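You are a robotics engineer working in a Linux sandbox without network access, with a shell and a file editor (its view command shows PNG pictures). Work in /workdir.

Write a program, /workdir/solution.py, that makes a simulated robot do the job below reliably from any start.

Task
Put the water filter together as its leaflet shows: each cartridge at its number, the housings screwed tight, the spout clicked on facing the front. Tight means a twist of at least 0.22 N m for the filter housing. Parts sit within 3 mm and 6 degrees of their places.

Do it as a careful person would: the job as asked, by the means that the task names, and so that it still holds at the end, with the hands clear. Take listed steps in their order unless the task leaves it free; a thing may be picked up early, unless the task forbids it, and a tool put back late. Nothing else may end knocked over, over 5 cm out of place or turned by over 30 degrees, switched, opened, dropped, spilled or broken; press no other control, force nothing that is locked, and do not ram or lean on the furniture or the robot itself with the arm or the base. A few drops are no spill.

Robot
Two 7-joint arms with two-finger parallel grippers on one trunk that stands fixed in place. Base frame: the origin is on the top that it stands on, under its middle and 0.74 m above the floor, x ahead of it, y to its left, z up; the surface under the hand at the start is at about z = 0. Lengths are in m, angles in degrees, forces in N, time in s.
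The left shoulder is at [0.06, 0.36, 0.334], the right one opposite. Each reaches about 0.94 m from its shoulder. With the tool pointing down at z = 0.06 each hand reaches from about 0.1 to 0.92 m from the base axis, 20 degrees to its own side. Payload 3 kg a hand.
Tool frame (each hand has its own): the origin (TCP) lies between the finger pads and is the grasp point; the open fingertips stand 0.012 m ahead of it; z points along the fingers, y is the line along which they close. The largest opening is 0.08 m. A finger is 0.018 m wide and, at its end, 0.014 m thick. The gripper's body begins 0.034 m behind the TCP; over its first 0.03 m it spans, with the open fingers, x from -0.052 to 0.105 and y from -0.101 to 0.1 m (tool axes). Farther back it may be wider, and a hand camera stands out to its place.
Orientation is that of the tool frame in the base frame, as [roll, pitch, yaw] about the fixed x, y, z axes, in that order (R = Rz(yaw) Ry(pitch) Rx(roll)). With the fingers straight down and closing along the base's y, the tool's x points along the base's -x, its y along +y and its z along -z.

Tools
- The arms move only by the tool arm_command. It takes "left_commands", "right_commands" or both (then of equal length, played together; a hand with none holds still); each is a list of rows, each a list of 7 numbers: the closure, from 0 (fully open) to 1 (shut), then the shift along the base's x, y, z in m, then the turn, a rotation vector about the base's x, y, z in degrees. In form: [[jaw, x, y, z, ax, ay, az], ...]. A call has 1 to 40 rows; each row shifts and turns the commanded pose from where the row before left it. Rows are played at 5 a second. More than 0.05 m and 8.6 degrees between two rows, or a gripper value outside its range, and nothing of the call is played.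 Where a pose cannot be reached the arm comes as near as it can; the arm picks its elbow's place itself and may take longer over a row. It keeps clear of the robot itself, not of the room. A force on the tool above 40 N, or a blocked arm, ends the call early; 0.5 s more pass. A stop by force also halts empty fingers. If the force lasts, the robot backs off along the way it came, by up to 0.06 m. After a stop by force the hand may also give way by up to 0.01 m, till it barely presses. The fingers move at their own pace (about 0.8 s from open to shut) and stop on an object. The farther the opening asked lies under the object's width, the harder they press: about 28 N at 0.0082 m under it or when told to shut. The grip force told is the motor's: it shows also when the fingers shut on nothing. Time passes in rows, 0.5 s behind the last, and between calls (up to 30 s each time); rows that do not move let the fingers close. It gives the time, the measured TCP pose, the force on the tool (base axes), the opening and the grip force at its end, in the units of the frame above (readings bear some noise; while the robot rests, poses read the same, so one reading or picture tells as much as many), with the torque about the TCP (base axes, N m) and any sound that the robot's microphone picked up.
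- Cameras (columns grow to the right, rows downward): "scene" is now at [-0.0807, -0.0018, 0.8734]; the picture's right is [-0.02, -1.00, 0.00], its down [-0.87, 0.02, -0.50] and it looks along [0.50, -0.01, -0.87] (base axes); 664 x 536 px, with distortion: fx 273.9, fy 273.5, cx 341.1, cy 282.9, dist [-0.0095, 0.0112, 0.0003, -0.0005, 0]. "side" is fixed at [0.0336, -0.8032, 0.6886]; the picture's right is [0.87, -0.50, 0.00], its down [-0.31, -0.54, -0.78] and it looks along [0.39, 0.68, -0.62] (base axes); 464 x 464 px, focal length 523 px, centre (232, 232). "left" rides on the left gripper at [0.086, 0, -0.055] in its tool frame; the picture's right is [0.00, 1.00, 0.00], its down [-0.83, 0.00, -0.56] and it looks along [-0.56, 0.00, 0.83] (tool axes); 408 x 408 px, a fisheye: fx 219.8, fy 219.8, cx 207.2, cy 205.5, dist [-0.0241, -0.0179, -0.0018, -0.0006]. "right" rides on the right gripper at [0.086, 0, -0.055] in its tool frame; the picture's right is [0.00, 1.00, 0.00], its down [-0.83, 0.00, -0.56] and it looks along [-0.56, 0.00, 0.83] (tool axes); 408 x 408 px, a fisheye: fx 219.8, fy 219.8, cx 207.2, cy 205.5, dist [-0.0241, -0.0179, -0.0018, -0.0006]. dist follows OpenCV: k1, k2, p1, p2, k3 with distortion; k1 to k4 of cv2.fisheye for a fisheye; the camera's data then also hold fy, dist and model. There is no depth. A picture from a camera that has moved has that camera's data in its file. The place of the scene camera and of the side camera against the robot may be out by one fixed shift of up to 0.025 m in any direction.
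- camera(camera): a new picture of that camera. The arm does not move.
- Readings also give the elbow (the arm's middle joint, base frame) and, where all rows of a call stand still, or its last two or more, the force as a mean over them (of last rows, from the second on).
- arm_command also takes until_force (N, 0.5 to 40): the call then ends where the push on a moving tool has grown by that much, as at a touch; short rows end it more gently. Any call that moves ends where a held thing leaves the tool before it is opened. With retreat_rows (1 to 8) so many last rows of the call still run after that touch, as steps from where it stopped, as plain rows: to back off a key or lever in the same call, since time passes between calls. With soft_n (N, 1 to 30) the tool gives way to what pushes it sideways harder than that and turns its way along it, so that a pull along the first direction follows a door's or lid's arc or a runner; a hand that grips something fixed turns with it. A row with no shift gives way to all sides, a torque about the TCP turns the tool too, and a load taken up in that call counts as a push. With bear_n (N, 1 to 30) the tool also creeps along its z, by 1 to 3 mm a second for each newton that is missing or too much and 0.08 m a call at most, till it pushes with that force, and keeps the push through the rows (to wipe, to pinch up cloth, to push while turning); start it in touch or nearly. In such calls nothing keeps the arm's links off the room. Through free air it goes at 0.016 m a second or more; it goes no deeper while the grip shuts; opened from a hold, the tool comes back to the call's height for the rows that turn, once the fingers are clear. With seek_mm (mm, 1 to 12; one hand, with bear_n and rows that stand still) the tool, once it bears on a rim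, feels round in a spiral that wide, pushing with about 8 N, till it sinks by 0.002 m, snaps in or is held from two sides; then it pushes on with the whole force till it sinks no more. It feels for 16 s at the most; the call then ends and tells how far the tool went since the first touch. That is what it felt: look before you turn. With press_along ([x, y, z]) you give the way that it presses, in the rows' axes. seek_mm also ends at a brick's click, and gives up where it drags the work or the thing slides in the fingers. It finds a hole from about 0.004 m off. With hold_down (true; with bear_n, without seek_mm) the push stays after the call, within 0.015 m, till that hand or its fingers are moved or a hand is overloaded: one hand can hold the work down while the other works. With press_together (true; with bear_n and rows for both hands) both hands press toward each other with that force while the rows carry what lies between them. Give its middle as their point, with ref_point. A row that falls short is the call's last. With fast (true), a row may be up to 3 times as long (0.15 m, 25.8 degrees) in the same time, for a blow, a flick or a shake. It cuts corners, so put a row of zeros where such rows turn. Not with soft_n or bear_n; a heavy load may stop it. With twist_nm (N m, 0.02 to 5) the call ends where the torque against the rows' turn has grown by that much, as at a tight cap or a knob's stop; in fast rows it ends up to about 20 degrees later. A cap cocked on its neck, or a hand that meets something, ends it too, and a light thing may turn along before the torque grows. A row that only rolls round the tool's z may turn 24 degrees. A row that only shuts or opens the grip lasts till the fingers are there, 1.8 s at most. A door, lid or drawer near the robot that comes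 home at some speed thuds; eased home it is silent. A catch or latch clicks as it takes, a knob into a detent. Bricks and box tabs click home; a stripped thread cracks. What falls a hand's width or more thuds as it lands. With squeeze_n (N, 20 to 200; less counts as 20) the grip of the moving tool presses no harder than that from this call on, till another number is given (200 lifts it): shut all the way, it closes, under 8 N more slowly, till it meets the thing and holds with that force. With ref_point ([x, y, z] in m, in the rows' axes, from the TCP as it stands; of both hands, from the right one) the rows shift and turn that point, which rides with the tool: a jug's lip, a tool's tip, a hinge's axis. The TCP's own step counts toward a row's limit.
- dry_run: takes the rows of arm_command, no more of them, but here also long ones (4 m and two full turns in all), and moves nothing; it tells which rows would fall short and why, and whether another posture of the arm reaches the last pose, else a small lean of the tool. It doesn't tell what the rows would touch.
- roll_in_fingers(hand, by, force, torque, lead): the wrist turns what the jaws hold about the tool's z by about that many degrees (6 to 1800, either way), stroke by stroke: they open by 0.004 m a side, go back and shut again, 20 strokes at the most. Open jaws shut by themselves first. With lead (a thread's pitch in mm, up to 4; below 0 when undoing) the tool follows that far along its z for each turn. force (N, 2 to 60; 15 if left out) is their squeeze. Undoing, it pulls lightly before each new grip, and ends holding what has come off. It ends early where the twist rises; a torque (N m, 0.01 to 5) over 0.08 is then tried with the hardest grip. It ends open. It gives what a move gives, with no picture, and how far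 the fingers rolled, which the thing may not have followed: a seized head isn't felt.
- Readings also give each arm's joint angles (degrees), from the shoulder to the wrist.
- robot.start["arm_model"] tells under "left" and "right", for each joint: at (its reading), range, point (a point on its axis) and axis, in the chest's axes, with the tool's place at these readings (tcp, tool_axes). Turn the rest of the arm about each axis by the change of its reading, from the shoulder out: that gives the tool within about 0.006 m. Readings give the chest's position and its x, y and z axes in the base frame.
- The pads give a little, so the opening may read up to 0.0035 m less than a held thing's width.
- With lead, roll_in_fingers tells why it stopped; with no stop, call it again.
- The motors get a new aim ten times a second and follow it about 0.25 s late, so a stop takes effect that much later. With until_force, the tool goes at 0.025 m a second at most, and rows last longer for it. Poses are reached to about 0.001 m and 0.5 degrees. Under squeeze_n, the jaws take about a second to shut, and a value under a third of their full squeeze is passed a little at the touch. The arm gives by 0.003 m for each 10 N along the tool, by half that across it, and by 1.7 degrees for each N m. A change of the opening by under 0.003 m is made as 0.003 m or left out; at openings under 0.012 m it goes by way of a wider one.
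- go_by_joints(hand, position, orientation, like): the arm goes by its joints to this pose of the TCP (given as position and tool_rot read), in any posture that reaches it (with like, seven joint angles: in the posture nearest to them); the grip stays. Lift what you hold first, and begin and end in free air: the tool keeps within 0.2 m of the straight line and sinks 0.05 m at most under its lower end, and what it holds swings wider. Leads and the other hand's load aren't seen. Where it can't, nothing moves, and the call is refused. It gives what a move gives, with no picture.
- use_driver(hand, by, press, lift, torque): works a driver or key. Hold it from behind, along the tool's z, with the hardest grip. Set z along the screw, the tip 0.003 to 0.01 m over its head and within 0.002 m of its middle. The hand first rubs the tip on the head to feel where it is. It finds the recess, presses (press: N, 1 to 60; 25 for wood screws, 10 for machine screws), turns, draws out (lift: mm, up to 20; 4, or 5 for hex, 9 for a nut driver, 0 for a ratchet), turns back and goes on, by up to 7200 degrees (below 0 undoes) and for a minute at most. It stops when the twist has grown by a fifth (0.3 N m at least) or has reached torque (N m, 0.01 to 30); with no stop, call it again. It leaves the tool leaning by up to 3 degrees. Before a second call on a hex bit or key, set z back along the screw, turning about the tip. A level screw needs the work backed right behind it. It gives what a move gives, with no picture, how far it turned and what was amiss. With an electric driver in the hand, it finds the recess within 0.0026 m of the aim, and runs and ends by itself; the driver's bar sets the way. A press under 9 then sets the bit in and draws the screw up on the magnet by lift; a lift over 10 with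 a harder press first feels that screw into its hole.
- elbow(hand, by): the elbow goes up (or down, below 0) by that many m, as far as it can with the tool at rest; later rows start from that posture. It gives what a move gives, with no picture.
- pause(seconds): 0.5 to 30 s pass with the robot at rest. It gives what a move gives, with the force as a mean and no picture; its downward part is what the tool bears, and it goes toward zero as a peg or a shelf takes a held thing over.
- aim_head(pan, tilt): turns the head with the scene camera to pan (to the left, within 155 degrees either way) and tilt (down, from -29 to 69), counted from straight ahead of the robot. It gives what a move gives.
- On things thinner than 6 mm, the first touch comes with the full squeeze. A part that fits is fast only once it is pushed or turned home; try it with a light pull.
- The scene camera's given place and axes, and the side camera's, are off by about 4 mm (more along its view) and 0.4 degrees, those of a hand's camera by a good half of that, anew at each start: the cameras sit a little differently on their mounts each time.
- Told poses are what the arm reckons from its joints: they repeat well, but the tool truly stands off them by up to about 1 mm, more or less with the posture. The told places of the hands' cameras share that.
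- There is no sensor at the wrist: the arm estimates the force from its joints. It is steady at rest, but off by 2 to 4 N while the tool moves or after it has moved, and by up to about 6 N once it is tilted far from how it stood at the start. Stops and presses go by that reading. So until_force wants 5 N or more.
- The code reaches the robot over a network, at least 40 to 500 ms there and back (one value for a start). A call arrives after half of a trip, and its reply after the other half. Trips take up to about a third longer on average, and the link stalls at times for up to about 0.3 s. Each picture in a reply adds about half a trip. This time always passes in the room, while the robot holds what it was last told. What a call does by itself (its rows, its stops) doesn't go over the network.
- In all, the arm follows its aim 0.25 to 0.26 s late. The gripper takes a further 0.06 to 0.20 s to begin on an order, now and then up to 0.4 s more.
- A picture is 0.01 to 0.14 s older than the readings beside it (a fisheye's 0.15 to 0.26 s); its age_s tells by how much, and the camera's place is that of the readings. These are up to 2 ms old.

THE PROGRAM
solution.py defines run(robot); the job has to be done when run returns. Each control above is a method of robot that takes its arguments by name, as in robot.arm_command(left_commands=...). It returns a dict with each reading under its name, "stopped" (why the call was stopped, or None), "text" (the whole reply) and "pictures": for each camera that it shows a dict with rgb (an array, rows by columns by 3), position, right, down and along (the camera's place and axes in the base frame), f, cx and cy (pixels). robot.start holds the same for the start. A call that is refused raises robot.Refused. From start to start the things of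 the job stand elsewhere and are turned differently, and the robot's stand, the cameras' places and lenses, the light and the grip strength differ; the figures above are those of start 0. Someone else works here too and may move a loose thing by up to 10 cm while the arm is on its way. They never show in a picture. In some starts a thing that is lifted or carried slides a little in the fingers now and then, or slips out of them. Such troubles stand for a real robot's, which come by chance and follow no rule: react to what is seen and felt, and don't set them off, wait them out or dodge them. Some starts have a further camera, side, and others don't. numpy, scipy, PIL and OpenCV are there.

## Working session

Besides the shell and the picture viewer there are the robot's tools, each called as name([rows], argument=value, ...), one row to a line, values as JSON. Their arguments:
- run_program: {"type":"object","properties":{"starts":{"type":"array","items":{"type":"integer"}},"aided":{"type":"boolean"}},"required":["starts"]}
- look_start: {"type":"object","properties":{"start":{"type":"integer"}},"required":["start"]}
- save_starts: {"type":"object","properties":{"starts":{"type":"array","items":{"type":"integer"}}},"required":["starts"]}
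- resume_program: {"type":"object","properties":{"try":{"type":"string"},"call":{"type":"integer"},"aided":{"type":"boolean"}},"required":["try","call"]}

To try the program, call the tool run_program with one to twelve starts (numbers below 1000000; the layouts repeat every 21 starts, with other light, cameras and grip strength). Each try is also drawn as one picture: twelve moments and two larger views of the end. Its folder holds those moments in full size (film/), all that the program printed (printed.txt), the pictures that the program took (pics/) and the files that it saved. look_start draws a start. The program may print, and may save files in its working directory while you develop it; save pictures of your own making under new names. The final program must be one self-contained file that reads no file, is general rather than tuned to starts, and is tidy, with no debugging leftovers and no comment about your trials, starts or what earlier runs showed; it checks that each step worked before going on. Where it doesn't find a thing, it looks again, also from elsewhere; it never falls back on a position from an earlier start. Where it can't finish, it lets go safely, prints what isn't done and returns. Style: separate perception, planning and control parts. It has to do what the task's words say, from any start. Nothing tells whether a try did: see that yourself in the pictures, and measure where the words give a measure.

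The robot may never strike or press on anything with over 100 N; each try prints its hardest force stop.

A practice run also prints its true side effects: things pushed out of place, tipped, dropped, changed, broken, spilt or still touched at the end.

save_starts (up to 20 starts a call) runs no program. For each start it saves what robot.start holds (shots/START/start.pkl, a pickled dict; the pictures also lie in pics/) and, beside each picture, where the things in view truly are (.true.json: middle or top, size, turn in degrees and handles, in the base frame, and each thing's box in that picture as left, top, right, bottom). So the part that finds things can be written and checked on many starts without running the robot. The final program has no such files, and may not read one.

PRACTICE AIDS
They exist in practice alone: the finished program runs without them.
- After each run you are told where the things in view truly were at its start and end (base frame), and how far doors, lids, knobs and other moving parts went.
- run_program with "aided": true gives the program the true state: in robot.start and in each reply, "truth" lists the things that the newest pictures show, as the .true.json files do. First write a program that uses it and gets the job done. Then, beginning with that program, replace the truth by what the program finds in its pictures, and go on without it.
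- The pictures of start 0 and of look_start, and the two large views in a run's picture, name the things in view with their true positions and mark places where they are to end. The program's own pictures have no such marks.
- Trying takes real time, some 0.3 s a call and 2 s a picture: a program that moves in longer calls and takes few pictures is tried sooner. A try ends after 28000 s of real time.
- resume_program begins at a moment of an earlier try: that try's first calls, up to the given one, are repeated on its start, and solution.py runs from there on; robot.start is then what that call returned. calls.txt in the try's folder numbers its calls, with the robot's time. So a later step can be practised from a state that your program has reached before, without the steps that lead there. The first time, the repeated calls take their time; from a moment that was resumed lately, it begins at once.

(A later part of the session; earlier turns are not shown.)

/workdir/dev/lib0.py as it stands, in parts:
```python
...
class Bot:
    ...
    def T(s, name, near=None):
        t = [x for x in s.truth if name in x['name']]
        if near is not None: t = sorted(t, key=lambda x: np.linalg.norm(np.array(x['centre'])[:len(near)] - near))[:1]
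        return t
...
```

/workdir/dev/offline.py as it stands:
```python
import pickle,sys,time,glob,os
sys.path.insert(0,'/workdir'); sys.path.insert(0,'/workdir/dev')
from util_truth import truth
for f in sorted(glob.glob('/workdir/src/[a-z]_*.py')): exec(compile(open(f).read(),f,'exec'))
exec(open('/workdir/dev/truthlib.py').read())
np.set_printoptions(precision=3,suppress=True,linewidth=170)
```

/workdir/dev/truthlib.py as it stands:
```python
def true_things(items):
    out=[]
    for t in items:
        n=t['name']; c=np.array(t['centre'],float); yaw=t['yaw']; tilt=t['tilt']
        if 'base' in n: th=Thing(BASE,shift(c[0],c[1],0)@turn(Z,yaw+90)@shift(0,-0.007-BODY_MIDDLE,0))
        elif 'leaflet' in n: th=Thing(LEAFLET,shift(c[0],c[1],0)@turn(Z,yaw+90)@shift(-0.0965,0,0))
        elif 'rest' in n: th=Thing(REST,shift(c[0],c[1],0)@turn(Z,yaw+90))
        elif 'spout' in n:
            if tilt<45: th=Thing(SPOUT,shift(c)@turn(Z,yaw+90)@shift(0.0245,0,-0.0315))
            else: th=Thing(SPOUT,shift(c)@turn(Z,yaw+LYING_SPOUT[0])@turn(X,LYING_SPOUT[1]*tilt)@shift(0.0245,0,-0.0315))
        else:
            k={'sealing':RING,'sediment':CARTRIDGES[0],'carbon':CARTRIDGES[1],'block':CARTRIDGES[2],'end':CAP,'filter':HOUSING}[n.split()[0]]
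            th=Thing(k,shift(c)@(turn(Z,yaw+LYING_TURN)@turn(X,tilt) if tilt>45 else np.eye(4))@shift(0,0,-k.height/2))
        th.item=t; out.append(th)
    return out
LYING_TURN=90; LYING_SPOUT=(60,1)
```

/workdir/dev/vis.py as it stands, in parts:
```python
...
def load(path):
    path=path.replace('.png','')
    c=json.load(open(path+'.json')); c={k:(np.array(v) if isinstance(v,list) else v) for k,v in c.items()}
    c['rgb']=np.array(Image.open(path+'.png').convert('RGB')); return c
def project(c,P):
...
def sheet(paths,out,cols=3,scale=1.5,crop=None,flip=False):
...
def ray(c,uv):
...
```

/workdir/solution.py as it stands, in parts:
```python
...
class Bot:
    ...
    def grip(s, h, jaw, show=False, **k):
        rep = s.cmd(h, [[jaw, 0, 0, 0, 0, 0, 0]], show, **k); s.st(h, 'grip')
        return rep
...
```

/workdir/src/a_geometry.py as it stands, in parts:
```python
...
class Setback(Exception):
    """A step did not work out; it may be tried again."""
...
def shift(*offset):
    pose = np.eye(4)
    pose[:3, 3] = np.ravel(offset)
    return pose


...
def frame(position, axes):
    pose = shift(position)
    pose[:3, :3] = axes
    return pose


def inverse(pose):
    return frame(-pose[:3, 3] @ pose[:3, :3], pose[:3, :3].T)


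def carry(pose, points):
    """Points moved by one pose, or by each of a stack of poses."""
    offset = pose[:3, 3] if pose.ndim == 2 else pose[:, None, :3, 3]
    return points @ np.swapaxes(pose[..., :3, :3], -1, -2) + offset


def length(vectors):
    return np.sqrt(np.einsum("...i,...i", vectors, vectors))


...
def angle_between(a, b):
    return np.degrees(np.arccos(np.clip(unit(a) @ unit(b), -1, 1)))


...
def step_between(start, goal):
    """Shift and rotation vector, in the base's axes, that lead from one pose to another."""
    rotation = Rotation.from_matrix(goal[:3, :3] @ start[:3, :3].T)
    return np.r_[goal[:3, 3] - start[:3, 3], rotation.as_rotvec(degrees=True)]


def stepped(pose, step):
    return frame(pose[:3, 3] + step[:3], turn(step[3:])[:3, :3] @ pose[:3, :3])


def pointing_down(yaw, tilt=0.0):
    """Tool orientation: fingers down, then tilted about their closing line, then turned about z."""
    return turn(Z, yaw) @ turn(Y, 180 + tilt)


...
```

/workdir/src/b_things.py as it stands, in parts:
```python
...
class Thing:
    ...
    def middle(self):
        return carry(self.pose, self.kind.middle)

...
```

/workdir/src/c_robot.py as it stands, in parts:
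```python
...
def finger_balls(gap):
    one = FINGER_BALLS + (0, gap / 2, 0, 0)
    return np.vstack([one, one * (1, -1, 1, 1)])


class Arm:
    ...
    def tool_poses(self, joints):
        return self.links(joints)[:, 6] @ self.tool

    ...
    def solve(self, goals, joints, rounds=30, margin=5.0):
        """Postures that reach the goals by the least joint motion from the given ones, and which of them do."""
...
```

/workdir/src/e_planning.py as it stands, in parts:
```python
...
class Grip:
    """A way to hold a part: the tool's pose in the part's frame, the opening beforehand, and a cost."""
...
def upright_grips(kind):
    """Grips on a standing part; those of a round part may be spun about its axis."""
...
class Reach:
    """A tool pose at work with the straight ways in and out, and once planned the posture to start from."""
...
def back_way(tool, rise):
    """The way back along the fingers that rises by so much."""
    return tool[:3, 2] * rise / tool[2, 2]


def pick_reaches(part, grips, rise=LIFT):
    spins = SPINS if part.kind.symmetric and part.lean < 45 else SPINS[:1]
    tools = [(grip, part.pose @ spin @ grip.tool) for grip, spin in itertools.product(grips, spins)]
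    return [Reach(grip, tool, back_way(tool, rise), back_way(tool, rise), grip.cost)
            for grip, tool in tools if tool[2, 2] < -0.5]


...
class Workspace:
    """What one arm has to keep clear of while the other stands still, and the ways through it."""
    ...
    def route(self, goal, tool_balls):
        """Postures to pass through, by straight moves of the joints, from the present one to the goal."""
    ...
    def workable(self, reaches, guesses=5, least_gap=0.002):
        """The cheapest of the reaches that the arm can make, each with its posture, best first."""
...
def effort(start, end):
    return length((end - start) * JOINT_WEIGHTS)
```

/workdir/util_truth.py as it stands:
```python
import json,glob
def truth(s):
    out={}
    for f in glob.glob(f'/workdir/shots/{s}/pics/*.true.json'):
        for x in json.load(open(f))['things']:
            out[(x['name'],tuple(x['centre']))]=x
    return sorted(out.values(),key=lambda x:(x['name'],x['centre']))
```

```bash
cd /workdir && cat > src/f_control.py <<'E'
# ======================================================================================
# Control
# ======================================================================================

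FULL_OPENING = 0.08
ROW_SHIFT, ROW_TURN, ROW_ROLL, MOST_ROWS = 0.045, 8.0, 22.0, 40
CREEP = 0.002
LONGEST_HOP = 75.0


class Link:
    """Passes calls on to the robot and keeps its latest readings."""

    def __init__(self, robot):
        self.robot, self.reading = robot, robot.start

    def call(self, control, **arguments):
        try:
            reply = getattr(self.robot, control)(**arguments)
        except self.robot.Refused as refusal:
            raise Setback(f"{control} was refused: {refusal}") from refusal
        if "left_position" in reply:
            self.reading = reply
        return reply


class Hand:
    """One arm with its gripper: the readings and the elementary moves."""

    def __init__(self, name, link):
        self.name, self.link, self.arm = name, link, Arm(name, link.reading)
        self.closure = float(np.clip(1 - self.gap / FULL_OPENING, 0, 1))
        self.load = None

    def read(self, quantity):
        return np.array(self.link.reading[f"{self.name}_{quantity}"])

    @property
    def pose(self):
        return frame(self.read("position"), Rotation.from_euler("xyz", self.read("tool_rot"), degrees=True).as_matrix())

    @property
    def joints(self):
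        return self.read("joint angles")

    @property
    def gap(self):
        return float(self.read("finger_gap"))

    def rows(self, steps):
        return {f"{self.name}_commands": [[self.closure, *map(float, step)] for step in steps]}

    def play(self, steps, **options):
        """Plays the steps and tells why they were stopped, if they were."""
        for first in range(0, len(steps), MOST_ROWS):
            reply = self.link.call("arm_command", **self.rows(steps[first:first + MOST_ROWS]), **options)
            if reply["stopped"]:
                return reply["stopped"]
        return None

    def steps_to(self, goal, pace):
        step = step_between(self.pose, goal)
        count = int(max(length(step[:3]) / pace, length(step[3:]) / ROW_TURN)) + 1
        return [step / count] * count

    def can_reach(self, *goals):
        """Whether the robot itself finds the straight ways through these poses open."""
        steps = [step_between(start, goal) for start, goal in zip((self.pose,) + goals, goals)]
        return "every row is in reach" in self.link.call("dry_run", **self.rows(steps))["text"]

    def glide(self, goal, pace=ROW_SHIFT / 2, **options):
        """A straight move through free air."""
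        stop = self.play(self.steps_to(goal, pace), **options)
        if stop:
            raise Setback(f"the {self.name} hand was stopped: {stop}")
        if length(self.pose[:3, 3] - goal[:3, 3]) > 0.012:
            raise Setback(f"the {self.name} hand fell short")

    def settle(self, goal, point=(0.0, 0.0, 0.0), tolerance=0.0005):
        """Corrects what is left after a move, until a point of the tool's frame is where it should be."""
        for _ in range(4):
            step = step_between(self.pose, goal)
            miss = carry(goal, np.array(point)) - carry(self.pose, np.array(point))
            if length(miss) < tolerance and length(step[3:]) < 0.6:
                return
            self.play(self.steps_to(stepped(self.pose, 0.8 * step), 2 * CREEP))

    def feel(self, way, force=6.0, pace=CREEP):
        """Creeps along the way and tells whether something was met."""
        return bool(self.play(self.steps_to(shift(way) @ self.pose, pace), until_force=force))

    def wait(self, rows=1, **options):
        return self.play([np.zeros(6)] * rows, **options)

    def open_to(self, opening):
        self.closure = float(np.clip(1 - opening / FULL_OPENING, 0, 1))
        self.wait()

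    def clamp(self, squeeze):
        self.closure = 1.0
        self.wait(squeeze_n=squeeze)

    def hop(self, joints, splits=2):
        """A straight move of the joints, in shorter parts where it is long or the robot refuses it."""
        if effort(self.joints, joints) <= LONGEST_HOP:
            goal = self.arm.tool_poses(joints)[0]
            try:
                reply = self.link.call("go_by_joints", hand=self.name, position=goal[:3, 3].tolist(), like=joints.tolist(),
                                       orientation=Rotation.from_matrix(goal[:3, :3]).as_euler("xyz", degrees=True).tolist())
            except Setback:
                if not splits:
                    raise
                splits -= 1
            else:
                if reply["stopped"]:
                    raise Setback(f"the {self.name} arm was stopped: {reply['stopped']}")
                return
        self.hop((self.joints + joints) / 2, splits)
        self.hop(joints, splits)


E
cat > dev/e15.py <<'E'
import pickle, time, builtins
_log = open('log.txt', 'w')
def print(*a, **k): builtins.print(*a, file=_log, flush=True)
np.set_printoptions(precision=4, suppress=True, linewidth=170)
def run(robot):
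    link = Link(robot); H = {n: Hand(n, link) for n in HANDS}; L, R = H['left'], H['right']
    shots = []; seen = {}
    def note(items):
        for t in items or []: seen[(t['name'], tuple(t['centre']))] = t
    note(robot.start['truth'])
    def snap(h, tag):
        rep = robot.camera(camera=h.name); note(rep.get('truth'))
        shots.append(dict(hand=h.name, tag=tag, picture=rep['pictures'][h.name], truth=rep.get('truth'), reading={k: v for k, v in link.reading.items() if k not in ('pictures', 'truth', 'arm_model')}))
    things = true_things(robot.start['truth'])
    def space(h, c=1.0): return Workspace(h.name, {n: H[n].arm for n in HANDS}, {n: H[n].joints for n in HANDS}, things, c)
    def travel(h, q, c=1.0):
        path = space(h, c).route(q, finger_balls(h.gap))
        if path is None: print('no route', h.name, q.round()); return False
        try:
            for v in path: h.hop(v)
        except Setback as e: print(e); return False
        print('   travel', h.name, len(path), 'off', np.abs(h.joints - q).max().round(1), 't', link.reading['time_s'])
        return True
    def posture(h, pose): return h.arm.solve(pose, READY)[0][0]
    try:
        for h in (L, R): h.glide(shift(0, 0, max(0, 0.38 - h.pose[2, 3])) @ h.pose, ROW_SHIFT)
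        def sp(y): return shift(0.46, y, 0.36) @ pointing_down(0, 22)
        for h, y in ((R, -0.42), (L, 0.42)): travel(h, posture(h, sp(y))); snap(h, 'survey')
        park = {h: h.joints for h in (L, R)}
        for h, s in ((L, 1), (R, -1)):
            travel(h, posture(h, sp(0.13 * s))); snap(h, 'survey')
            things = true_things(list(seen.values()))
            base = [t for t in things if t.kind is BASE][0]
            for at, yaw in zip(NECKS[::s], (-70 * s, 0, 70 * s)):
                goal = base.pose @ shift(*at, 0.18) @ pointing_down(yaw, 0)
                opts = space(h).workable([Reach(Grip(np.eye(4), 0.08, 0, 0), goal, 0.01 * Z, 0.01 * Z, 0)])
                if opts and travel(h, opts[0].joints): snap(h, 'base')
                else: print('no base view', h.name, yaw)
            parts = [t for t in things if t.kind not in (BASE, LEAFLET, REST) and (t.middle[1] > base.middle[1]) == (s > 0) and t.kind is not SPOUT]
            if s < 0: parts += [t for t in things if t.kind is SPOUT]
            rng = np.random.default_rng(int(robot.start['pictures']['left']['f'] * 1000))
            for part in parts:
                if part.kind in (RING, CAP, HOUSING) and part.lean < 45 and rng.random() < 0.6: continue
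                grips = upright_grips(part.kind) if part.lean < 45 else [Grip(inverse(part.pose) @ shift(part.middle + 0.02 * Z) @ pointing_down(y, t), 0.07, 0.05, abs(t)) for y in range(0, 360, 30) for t in (0, 30)]
                t0 = time.process_time()
                opts = space(h).workable(pick_reaches(part, grips, 0.15))
                print(h.name, part.kind.name, part.middle, len(opts), 'cpu', round(time.process_time() - t0, 1))
                if not opts: continue
                o = opts[0]; h.open_to(o.grip.opening)
                if not travel(h, o.joints): continue
                snap(h, 'hover ' + part.kind.name)
                near = shift(back_way(o.tool, 0.04)) @ o.tool
                print('   can', h.can_reach(near, o.tool), 'tilt', angle_between(-o.tool[:3, 2], Z).round())
                try: h.glide(near)
                except Setback as e: print(e)
                errs = [step_between(h.pose, near)]
                for k in range(2): h.play([0.8 * errs[-1]]); errs.append(step_between(h.pose, near))
                for e in errs: print('      ', (e * [1e3, 1e3, 1e3, 1, 1, 1]).round(2))
                snap(h, 'near ' + part.kind.name)
                h.glide(o.hover)
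            travel(h, park[h])
    finally:
        pickle.dump(dict(start={k: v for k, v in robot.start.items() if k != 'pictures'}, shots=shots, truth=list(seen.values())), open('shots.pkl', 'wb'))
E
cat src/[a-f]_*.py dev/truthlib.py dev/e15.py > solution.py && python -c "import ast;ast.parse(open('solution.py').read())"
```

```text
(no output)
```

run_program(starts=[22,23,24,27], aided=true)

```text
start 22: the program ran to its end; ended at 121 s after 91 calls; force stops 0; side effects: none; picture: runs/020_start22/film.png
truly, at the start (base frame, m): sealing ring middle [0.305, 0.334, 0.021], turned -90.0 degrees; sediment cartridge middle [0.482, 0.476, 0.048], turned 4.0 degrees; end cap middle [0.392, -0.191, 0.007], turned -169.0 degrees; sealing ring middle [0.377, 0.334, 0.021], turned -90.0 degrees; carbon cartridge middle [0.221, 0.409, 0.048], turned -56.0 degrees; end cap middle [0.205, -0.322, 0.007], turned -39.0 degrees; sealing ring middle [0.449, 0.333, 0.021], turned -90.0 degrees; block cartridge middle [0.328, 0.419, 0.048], turned -41.0 degrees; end cap middle [0.532, -0.186, 0.007], turned 53.0 degrees; filter housing middle [0.191, -0.11, 0.026], turned -18.0 degrees; filter housing middle [0.315, -0.122, 0.052], turned -59.0 degrees; filter housing middle [0.562, -0.051, 0.052], turned -45.0 degrees; filter spout middle [0.452, 0.036, 0.01], turned -83.0 degrees; filter leaflet middle [0.638, 0.23, 0.133], turned -87.0 degrees; water filter base middle [0.32, 0.107, 0.03], turned -90.0 degrees; seal rest middle [0.377, 0.334, 0.009], turned -90.0 degrees
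truly, at the end (base frame, m): sealing ring middle [0.305, 0.334, 0.021], turned -90.0 degrees; sediment cartridge middle [0.482, 0.476, 0.048], turned 4.0 degrees; end cap middle [0.392, -0.191, 0.007], turned -169.0 degrees; sealing ring middle [0.377, 0.334, 0.021], turned -90.0 degrees; carbon cartridge middle [0.221, 0.409, 0.048], turned -56.0 degrees; end cap middle [0.205, -0.322, 0.007], turned -39.0 degrees; sealing ring middle [0.449, 0.333, 0.021], turned -90.0 degrees; block cartridge middle [0.328, 0.419, 0.048], turned -41.0 degrees; end cap middle [0.532, -0.186, 0.007], turned 53.0 degrees; filter housing middle [0.191, -0.11, 0.026], turned -18.0 degrees; filter housing middle [0.315, -0.122, 0.052], turned -59.0 degrees; filter housing middle [0.562, -0.051, 0.052], turned -45.0 degrees; filter spout middle [0.452, 0.036, 0.01], turned -83.0 degrees; seal rest middle [0.377, 0.334, 0.009], turned -90.0 degrees; filter leaflet middle [0.638, 0.23, 0.133], turned -87.0 degrees

start 23: the program ran to its end; ended at 114 s after 90 calls; force stops 0; side effects: none; picture: runs/020_start23/film.png
truly, at the start (base frame, m): sealing ring middle [0.186, 0.259, 0.021], turned -101.0 degrees; sediment cartridge middle [0.474, 0.326, 0.048], turned 49.0 degrees; end cap middle [0.154, -0.118, 0.007], turned 43.0 degrees; sealing ring middle [0.256, 0.245, 0.021], turned -101.0 degrees; carbon cartridge middle [0.253, 0.353, 0.048], turned 166.0 degrees; end cap middle [0.083, -0.119, 0.007], turned 63.0 degrees; sealing ring middle [0.327, 0.231, 0.021], turned -101.0 degrees; block cartridge middle [0.41, 0.416, 0.048], turned 170.0 degrees; end cap middle [0.263, -0.36, 0.007], turned 52.0 degrees; filter housing middle [0.241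, -0.272, 0.052], turned -58.0 degrees; filter housing middle [0.341, -0.215, 0.026], turned 109.0 degrees; filter housing middle [0.439, -0.156, 0.052], turned -75.0 degrees; filter spout middle [0.409, -0.036, 0.01], turned 145.0 degrees; filter leaflet middle [0.6, 0.004, 0.133], turned -90.0 degrees; seal rest middle [0.256, 0.245, 0.009], turned -101.0 degrees
truly, at the end (base frame, m): sealing ring middle [0.186, 0.259, 0.021], turned -101.0 degrees; sediment cartridge middle [0.474, 0.326, 0.048], turned 49.0 degrees; end cap middle [0.154, -0.118, 0.007], turned 43.0 degrees; sealing ring middle [0.256, 0.245, 0.021], turned -101.0 degrees; carbon cartridge middle [0.253, 0.353, 0.048], turned 166.0 degrees; end cap middle [0.083, -0.119, 0.007], turned 63.0 degrees; sealing ring middle [0.327, 0.231, 0.021], turned -101.0 degrees; block cartridge middle [0.41, 0.416, 0.048], turned 170.0 degrees; end cap middle [0.263, -0.36, 0.007], turned 52.0 degrees; filter housing middle [0.241, -0.272, 0.052], turned -58.0 degrees; filter housing middle [0.341, -0.215, 0.026], turned 109.0 degrees; filter housing middle [0.439, -0.156, 0.052], turned -75.0 degrees; filter spout middle [0.409, -0.036, 0.01], turned 145.0 degrees; seal rest middle [0.256, 0.245, 0.009], turned -101.0 degrees

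start 24: the program ran to its end; ended at 91 s after 81 calls; force stops 0; side effects: none; picture: runs/020_start24/film.png
truly, at the start (base frame, m): sealing ring middle [0.269, 0.235, 0.021], turned -93.0 degrees; sediment cartridge middle [0.413, 0.331, 0.048], turned 11.0 degrees; end cap middle [0.044, -0.223, 0.007], turned 152.0 degrees; sealing ring middle [0.341, 0.231, 0.021], turned -93.0 degrees; carbon cartridge middle [0.302, 0.325, 0.048], turned -59.0 degrees; end cap middle [0.123, -0.11, 0.007], turned -20.0 degrees; sealing ring middle [0.413, 0.227, 0.021], turned -93.0 degrees; block cartridge middle [0.288, 0.446, 0.048], turned -33.0 degrees; end cap middle [0.4, -0.336, 0.007], turned -166.0 degrees; filter housing middle [0.227, -0.272, 0.026], turned 55.0 degrees; filter housing middle [0.346, -0.267, 0.052], turned -94.0 degrees; filter housing middle [0.448, -0.231, 0.026], turned -147.0 degrees; filter spout middle [0.403, -0.076, 0.031], turned 172.0 degrees; filter leaflet middle [0.578, 0.09, 0.133], turned -86.0 degrees; seal rest middle [0.341, 0.231, 0.009], turned -93.0 degrees
truly, at the end (base frame, m): sealing ring middle [0.269, 0.235, 0.021], turned -93.0 degrees; sediment cartridge middle [0.413, 0.331, 0.048], turned 11.0 degrees; end cap middle [0.044, -0.223, 0.007], turned 152.0 degrees; sealing ring middle [0.341, 0.231, 0.021], turned -93.0 degrees; carbon cartridge middle [0.302, 0.325, 0.048], turned -59.0 degrees; end cap middle [0.123, -0.11, 0.007], turned -20.0 degrees; sealing ring middle [0.413, 0.227, 0.021], turned -93.0 degrees; block cartridge middle [0.288, 0.446, 0.048], turned -33.0 degrees; end cap middle [0.4, -0.336, 0.007], turned -166.0 degrees; filter housing middle [0.227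, -0.272, 0.026], turned 55.0 degrees; filter housing middle [0.346, -0.267, 0.052], turned -94.0 degrees; filter housing middle [0.448, -0.231, 0.026], turned -147.0 degrees; filter spout middle [0.403, -0.076, 0.031], turned 172.0 degrees; seal rest middle [0.341, 0.231, 0.009], turned -93.0 degrees; filter leaflet middle [0.578, 0.09, 0.133], turned -86.0 degrees

start 27: the program ran to its end; ended at 105 s after 91 calls; force stops 0; side effects: none; picture: runs/020_start27/film.png
truly, at the start (base frame, m): sealing ring middle [0.348, 0.234, 0.021], turned -85.0 degrees; sediment cartridge middle [0.427, 0.335, 0.048], turned -76.0 degrees; end cap middle [0.498, -0.352, 0.007], turned 72.0 degrees; sealing ring middle [0.42, 0.24, 0.021], turned -85.0 degrees; carbon cartridge middle [0.234, 0.316, 0.048], turned -31.0 degrees; end cap middle [0.635, -0.157, 0.007], turned -26.0 degrees; sealing ring middle [0.491, 0.246, 0.021], turned -85.0 degrees; block cartridge middle [0.348, 0.391, 0.048], turned 83.0 degrees; end cap middle [0.415, -0.38, 0.007], turned -49.0 degrees; filter housing middle [0.232, -0.232, 0.052], turned -115.0 degrees; filter housing middle [0.365, -0.285, 0.052], turned -80.0 degrees; filter housing middle [0.461, -0.211, 0.026], turned 92.0 degrees; filter spout middle [0.467, -0.043, 0.01], turned 158.0 degrees; filter leaflet middle [0.649, 0.1, 0.133], turned -92.0 degrees; water filter base middle [0.32, 0.007, 0.03], turned -90.0 degrees; seal rest middle [0.42, 0.24, 0.009], turned -85.0 degrees
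truly, at the end (base frame, m): sealing ring middle [0.348, 0.234, 0.021], turned -85.0 degrees; sediment cartridge middle [0.427, 0.335, 0.048], turned -76.0 degrees; end cap middle [0.498, -0.352, 0.007], turned 72.0 degrees; sealing ring middle [0.42, 0.24, 0.021], turned -85.0 degrees; carbon cartridge middle [0.234, 0.316, 0.048], turned -31.0 degrees; end cap middle [0.635, -0.157, 0.007], turned -26.0 degrees; sealing ring middle [0.491, 0.246, 0.021], turned -85.0 degrees; block cartridge middle [0.348, 0.391, 0.048], turned 83.0 degrees; end cap middle [0.415, -0.38, 0.007], turned -49.0 degrees; filter housing middle [0.232, -0.232, 0.052], turned -115.0 degrees; filter housing middle [0.365, -0.285, 0.052], turned -80.0 degrees; filter housing middle [0.461, -0.211, 0.026], turned 92.0 degrees; filter spout middle [0.467, -0.043, 0.01], turned 158.0 degrees; seal rest middle [0.42, 0.24, 0.009], turned -85.0 degrees
```

```bash
cd /workdir && cut -c1-120 runs/020_start24/log.txt | head -48; grep -h -i -E "no |refus|stopp|short|False| 0 cpu" runs/020*/log.txt; python -c "
import sys,glob,pickle; sys.path.insert(0,'dev')
from vis import *
S=pickle.load(open('runs/020_start23/shots.pkl','rb'))['shots']
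print([s['tag'] for s in S])
sheet([s['picture']['rgb'] for s in S if s['tag']=='survey']+[s['picture']['rgb'] for s in S if s['tag']=='base'][:2],'v/a.png',cols=3,scale=1.25)
"
```

```text
   travel right 1 off 0.5 t 3.2
   travel left 1 off 2.6 t 4.6
   travel left 1 off 1.7 t 6.3
   travel left 1 off 0.6 t 8.7
   travel left 1 off 0.5 t 11.3
   travel left 1 off 1.6 t 13.8
left ring [0.269 0.235 0.021] 14 cpu 0.3
   travel left 1 off 2.7 t 19.8
   can True tilt 24.0
       [-0.39 -0.04  0.66 -0.13  0.03  0.04]
       [-0.49 -0.14  0.46 -0.05  0.08  0.04]
       [ 0.61  0.26 -0.54 -0.05  0.08  0.04]
left cartridge 1 [0.413 0.331 0.048] 58 cpu 0.2
   travel left 1 off 0.6 t 27.9
   can True tilt 0.0
       [ 0.7   1.5   0.4  -0.5  -0.06  0.  ]
       [ 0.1   0.4   0.6  -0.36 -0.02 -0.1 ]
       [ 0.1  -0.9  -0.5   0.14  0.04  0.  ]
left cartridge 2 [0.302 0.325 0.048] 26 cpu 0.2
   travel left 1 off 0.5 t 35.6
   can True tilt 28.0
       [ 0.5   0.17  0.15  0.    0.   -0.1 ]
       [-0.9  -0.13 -0.35  0.    0.   -0.  ]
       [ 0.5   0.27  0.95  0.    0.   -0.  ]
left cartridge 3 [0.288 0.446 0.048] 31 cpu 0.2
   travel left 1 off 2.5 t 43.2
   can True tilt 28.0
       [-0.1   0.97  0.05  0.    0.   -0.  ]
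       [ 0.   -0.13  0.35  0.    0.   -0.  ]
       [-0.1  -0.13  0.25 -0.03  0.1  -0.  ]
   travel left 1 off 0.4 t 51.7
   travel right 1 off 0.7 t 53.9
   travel right 1 off 0.2 t 56.9
   travel right 1 off 1.0 t 59.6
   travel right 1 off 1.3 t 67.4
right cap [ 0.044 -0.223  0.007] 0 cpu 0.3
right housing [ 0.227 -0.272  0.026] 0 cpu 0.0
right housing [ 0.448 -0.231  0.026] 17 cpu 0.0
   travel right 1 off 1.5 t 71.0
   can True tilt 0.0
       [-0.   -0.6  -0.1   0.17  0.1  -0.1 ]
       [ 0.1  -0.4  -0.4   0.17  0.1  -0.1 ]
       [-0.3  -0.   -0.5  -0.27  0.07 -0.1 ]
right spout [ 0.3996 -0.1003  0.031 ] 47 cpu 0.1
   travel right 1 off 1.1 t 78.9
   can True tilt 0.0
       [ 0.39 -0.46 -0.7  -0.22 -0.04 -0.1 ]
       [-0.51 -0.06  0.   -0.22 -0.04 -0.1 ]
right cap [ 0.044 -0.223  0.007] 0 cpu 0.3
right housing [ 0.227 -0.272  0.026] 0 cpu 0.0
['survey', 'survey', 'survey', 'base', 'base', 'base', 'hover ring', 'near ring', 'hover cartridge 1', 'near cartridge 1', 'hover cartridge 2', 'near cartridge 2', 'hover cartridge 3', 'near cartridge 3', 'survey', 'base', 'base', 'base', 'hover cap', 'near cap', 'hover housing', 'near housing', 'hover spout', 'near spout']
```

View /workdir/v/a.png

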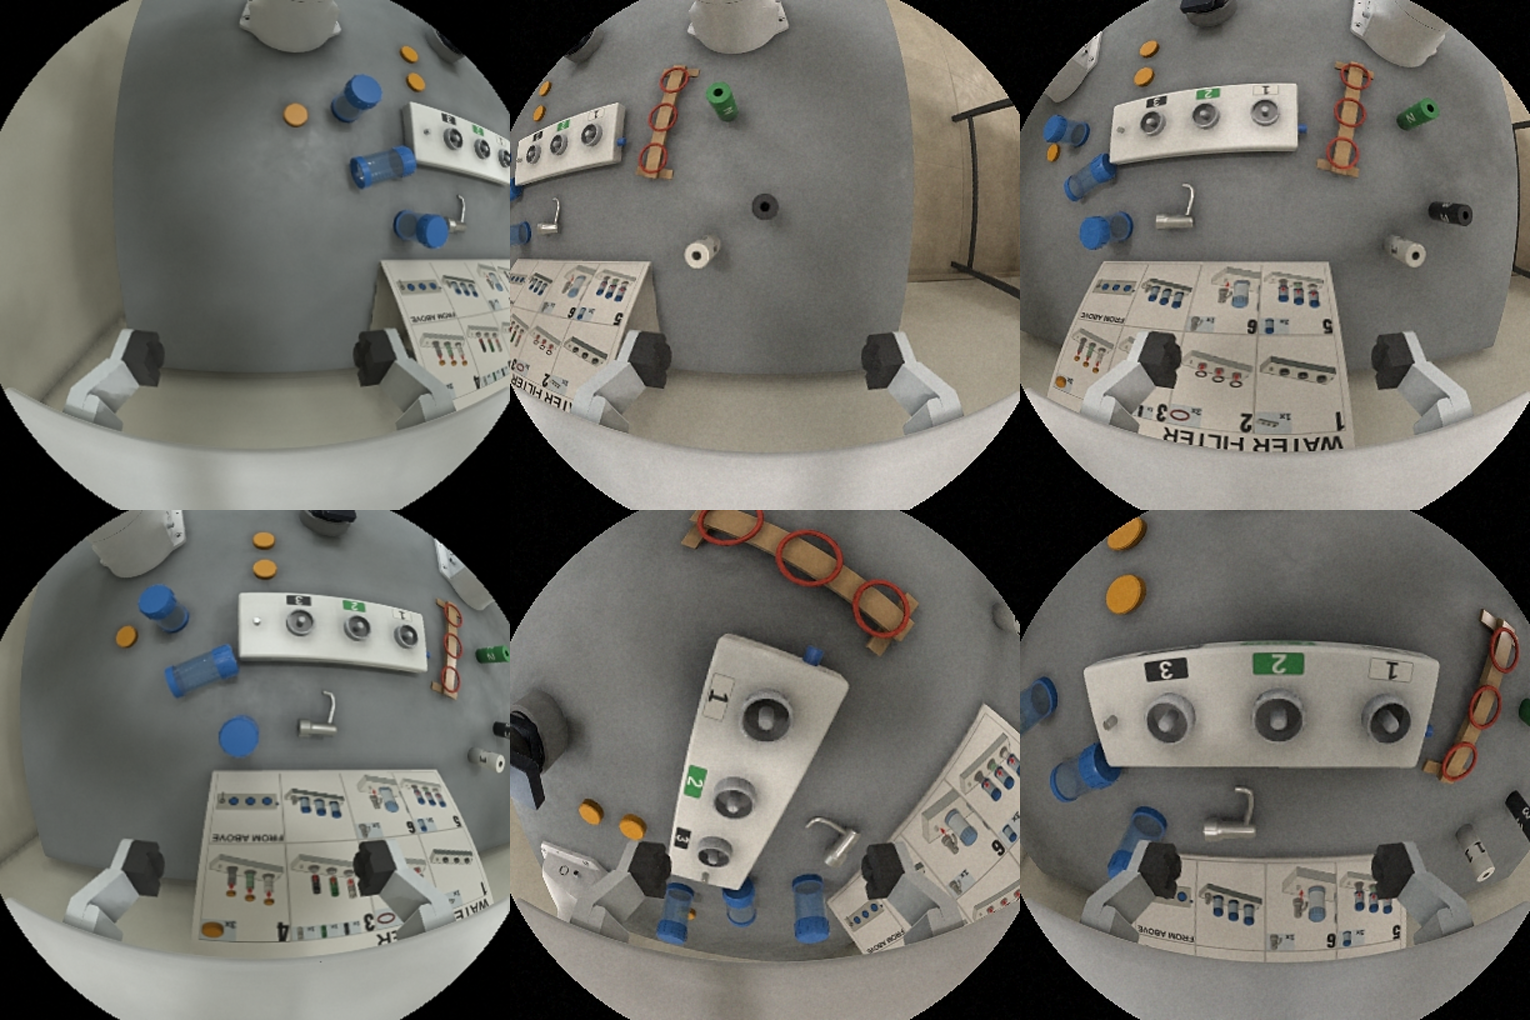

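```bash
cd /workdir && cat > /tmp/t.py <<'E'
exec(open('/workdir/dev/offline.py').read())
import vis, collections
St=collections.defaultdict(list)
for s in range(24):
  st=pickle.load(open(f'shots/{s}/start.pkl','rb')); th=true_things(truth(s))
  for h in HANDS:
    c=st['pictures'][h]; rgb=cv2.GaussianBlur(c['rgb'].astype(np.float32),(0,0),0.7)
    uv=np.stack(np.meshgrid(np.arange(408),np.arange(408)),-1); r=vis.ray(c,uv)
    P=c['position']-r*(c['position'][2]/r[...,2:3])
    m=(r[...,2]<0)&(P[...,0]<0.72)&(abs(P[...,1])<0.7)&(uv[...,1]<250)&(np.hypot(uv[...,0]-207,uv[...,1]-205)<210)
    lf=[t for t in th if t.kind is LEAFLET][0]; m&=~((abs(P[...,1]-lf.pose[1,3])<0.33)&(P[...,0]>lf.pose[0,3]-0.01))
    if m.sum()<5000: continue
    ref=np.median(rgb[m],0); St['ref'].append(ref)
    for t in th:
        if t.lean>45 or t.kind in (LEAFLET,SPOUT): continue
        for name,pts,w in t.kind.colours:
            if w<0: continue
            q=vis.project(c,carry(t.pose,pts)).round().astype(int)
            ok=(q.min(1)>0)&(q[:,0]<407)&(q[:,1]<250)&(np.hypot(q[:,0]-207,q[:,1]-205)<220)
            if ok.mean()>0.9: St[t.kind.name+' '+name].append(np.median(rgb[q[ok,1],q[ok,0]],0)/ref)
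print('ref',np.percentile(St.pop('ref'),[0,50,100],axis=0).round().tolist())
for k,v in sorted(St.items()):
    v=np.array(v); f=np.c_[v.mean(1),(v[:,0]-v[:,1])/v.max(1),(v[:,1]-v[:,2])/v.max(1)]
    print(k.ljust(18),len(v),'med',np.median(v,0).round(2),' bright/rg/gb',np.percentile(f,[0,50,100],axis=0).T.round(2).tolist())
E
OPENBLAS_NUM_THREADS=1 timeout 300 python /tmp/t.py; python - <<'E'
import pickle,numpy as np
for s in (22,23,24,27):
  S=pickle.load(open(f'/workdir/runs/020_start{s}/shots.pkl','rb'))['shots']
  for h in ('left','right'):
    ims=[x['picture'] for x in S if x['hand']==h]; m=np.max([p['rgb'].max(2) for p in ims],0); p=ims[0]
    u,v=np.meshgrid(np.arange(408),np.arange(408)); r=np.hypot(u-p['cx'],v-p['cy'])
    print(s,h,p['f'],p['cx'],p['cy'],'lit to',np.percentile(r[m>40],99.9).round(1),'dark from',np.percentile(r[m<25],0.5).round(1), 'ratio',(np.percentile(r[m>40],99.9)/p['f']).round(3),p['dist'])
E
```

```text
ref [[65.0, 73.0, 72.0], [98.0, 97.0, 91.0], [132.0, 133.0, 124.0]]
base green         4 med [0.78 1.39 0.88]  bright/rg/gb [[0.9, 1.02, 1.11], [-0.46, -0.44, -0.44], [0.36, 0.37, 0.37]]
base white         14 med [2.06 2.02 1.97]  bright/rg/gb [[1.7, 2.02, 2.23], [-0.0, 0.02, 0.03], [0.01, 0.02, 0.03]]
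cap orange         27 med [1.46 1.   0.33]  bright/rg/gb [[0.65, 0.94, 1.27], [0.03, 0.32, 0.34], [0.06, 0.45, 0.47]]
cartridge 1 white  18 med [1.47 1.42 1.37]  bright/rg/gb [[1.08, 1.42, 1.75], [-0.03, 0.03, 0.05], [-0.03, 0.04, 0.07]]
cartridge 2 green  3 med [0.49 0.78 0.53]  bright/rg/gb [[0.57, 0.6, 0.77], [-0.44, -0.4, -0.37], [0.33, 0.34, 0.37]]
cartridge 3 black  13 med [0.4  0.41 0.4 ]  bright/rg/gb [[0.36, 0.4, 0.52], [-0.02, 0.0, 0.02], [-0.02, 0.01, 0.03]]
housing blue       51 med [0.46 0.74 1.08]  bright/rg/gb [[0.53, 0.76, 1.1], [-0.35, -0.25, -0.09], [-0.38, -0.3, -0.16]]
housing glass      27 med [0.47 0.74 1.01]  bright/rg/gb [[0.65, 0.76, 1.09], [-0.3, -0.26, -0.14], [-0.38, -0.3, -0.17]]
rest wood          27 med [1.4  1.1  0.84]  bright/rg/gb [[0.91, 1.11, 1.32], [0.14, 0.22, 0.33], [0.1, 0.2, 0.22]]
ring red           74 med [1.19 0.65 0.56]  bright/rg/gb [[0.62, 0.81, 1.2], [0.18, 0.44, 0.54], [0.01, 0.08, 0.14]]
22 left 219.8 207.2 205.5 lit to 231.6 dark from 232.1 ratio 1.054 [-0.0241 -0.0179 -0.0018 -0.0006]
22 right 219.8 207.2 205.5 lit to 231.1 dark from 232.0 ratio 1.051 [-0.0241 -0.0179 -0.0018 -0.0006]
23 left 219.8 207.2 205.5 lit to 230.3 dark from 230.7 ratio 1.048 [-0.0241 -0.0179 -0.0018 -0.0006]
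23 right 219.8 207.2 205.5 lit to 231.1 dark from 231.5 ratio 1.051 [-0.0241 -0.0179 -0.0018 -0.0006]
24 left 219.8 207.2 205.5 lit to 231.1 dark from 232.0 ratio 1.051 [-0.0241 -0.0179 -0.0018 -0.0006]
24 right 219.8 207.2 205.5 lit to 231.1 dark from 231.5 ratio 1.051 [-0.0241 -0.0179 -0.0018 -0.0006]
27 left 219.8 207.2 205.5 lit to 230.3 dark from 230.7 ratio 1.048 [-0.0241 -0.0179 -0.0018 -0.0006]
27 right 219.8 207.2 205.5 lit to 231.4 dark from 232.1 ratio 1.053 [-0.0241 -0.0179 -0.0018 -0.0006]
```

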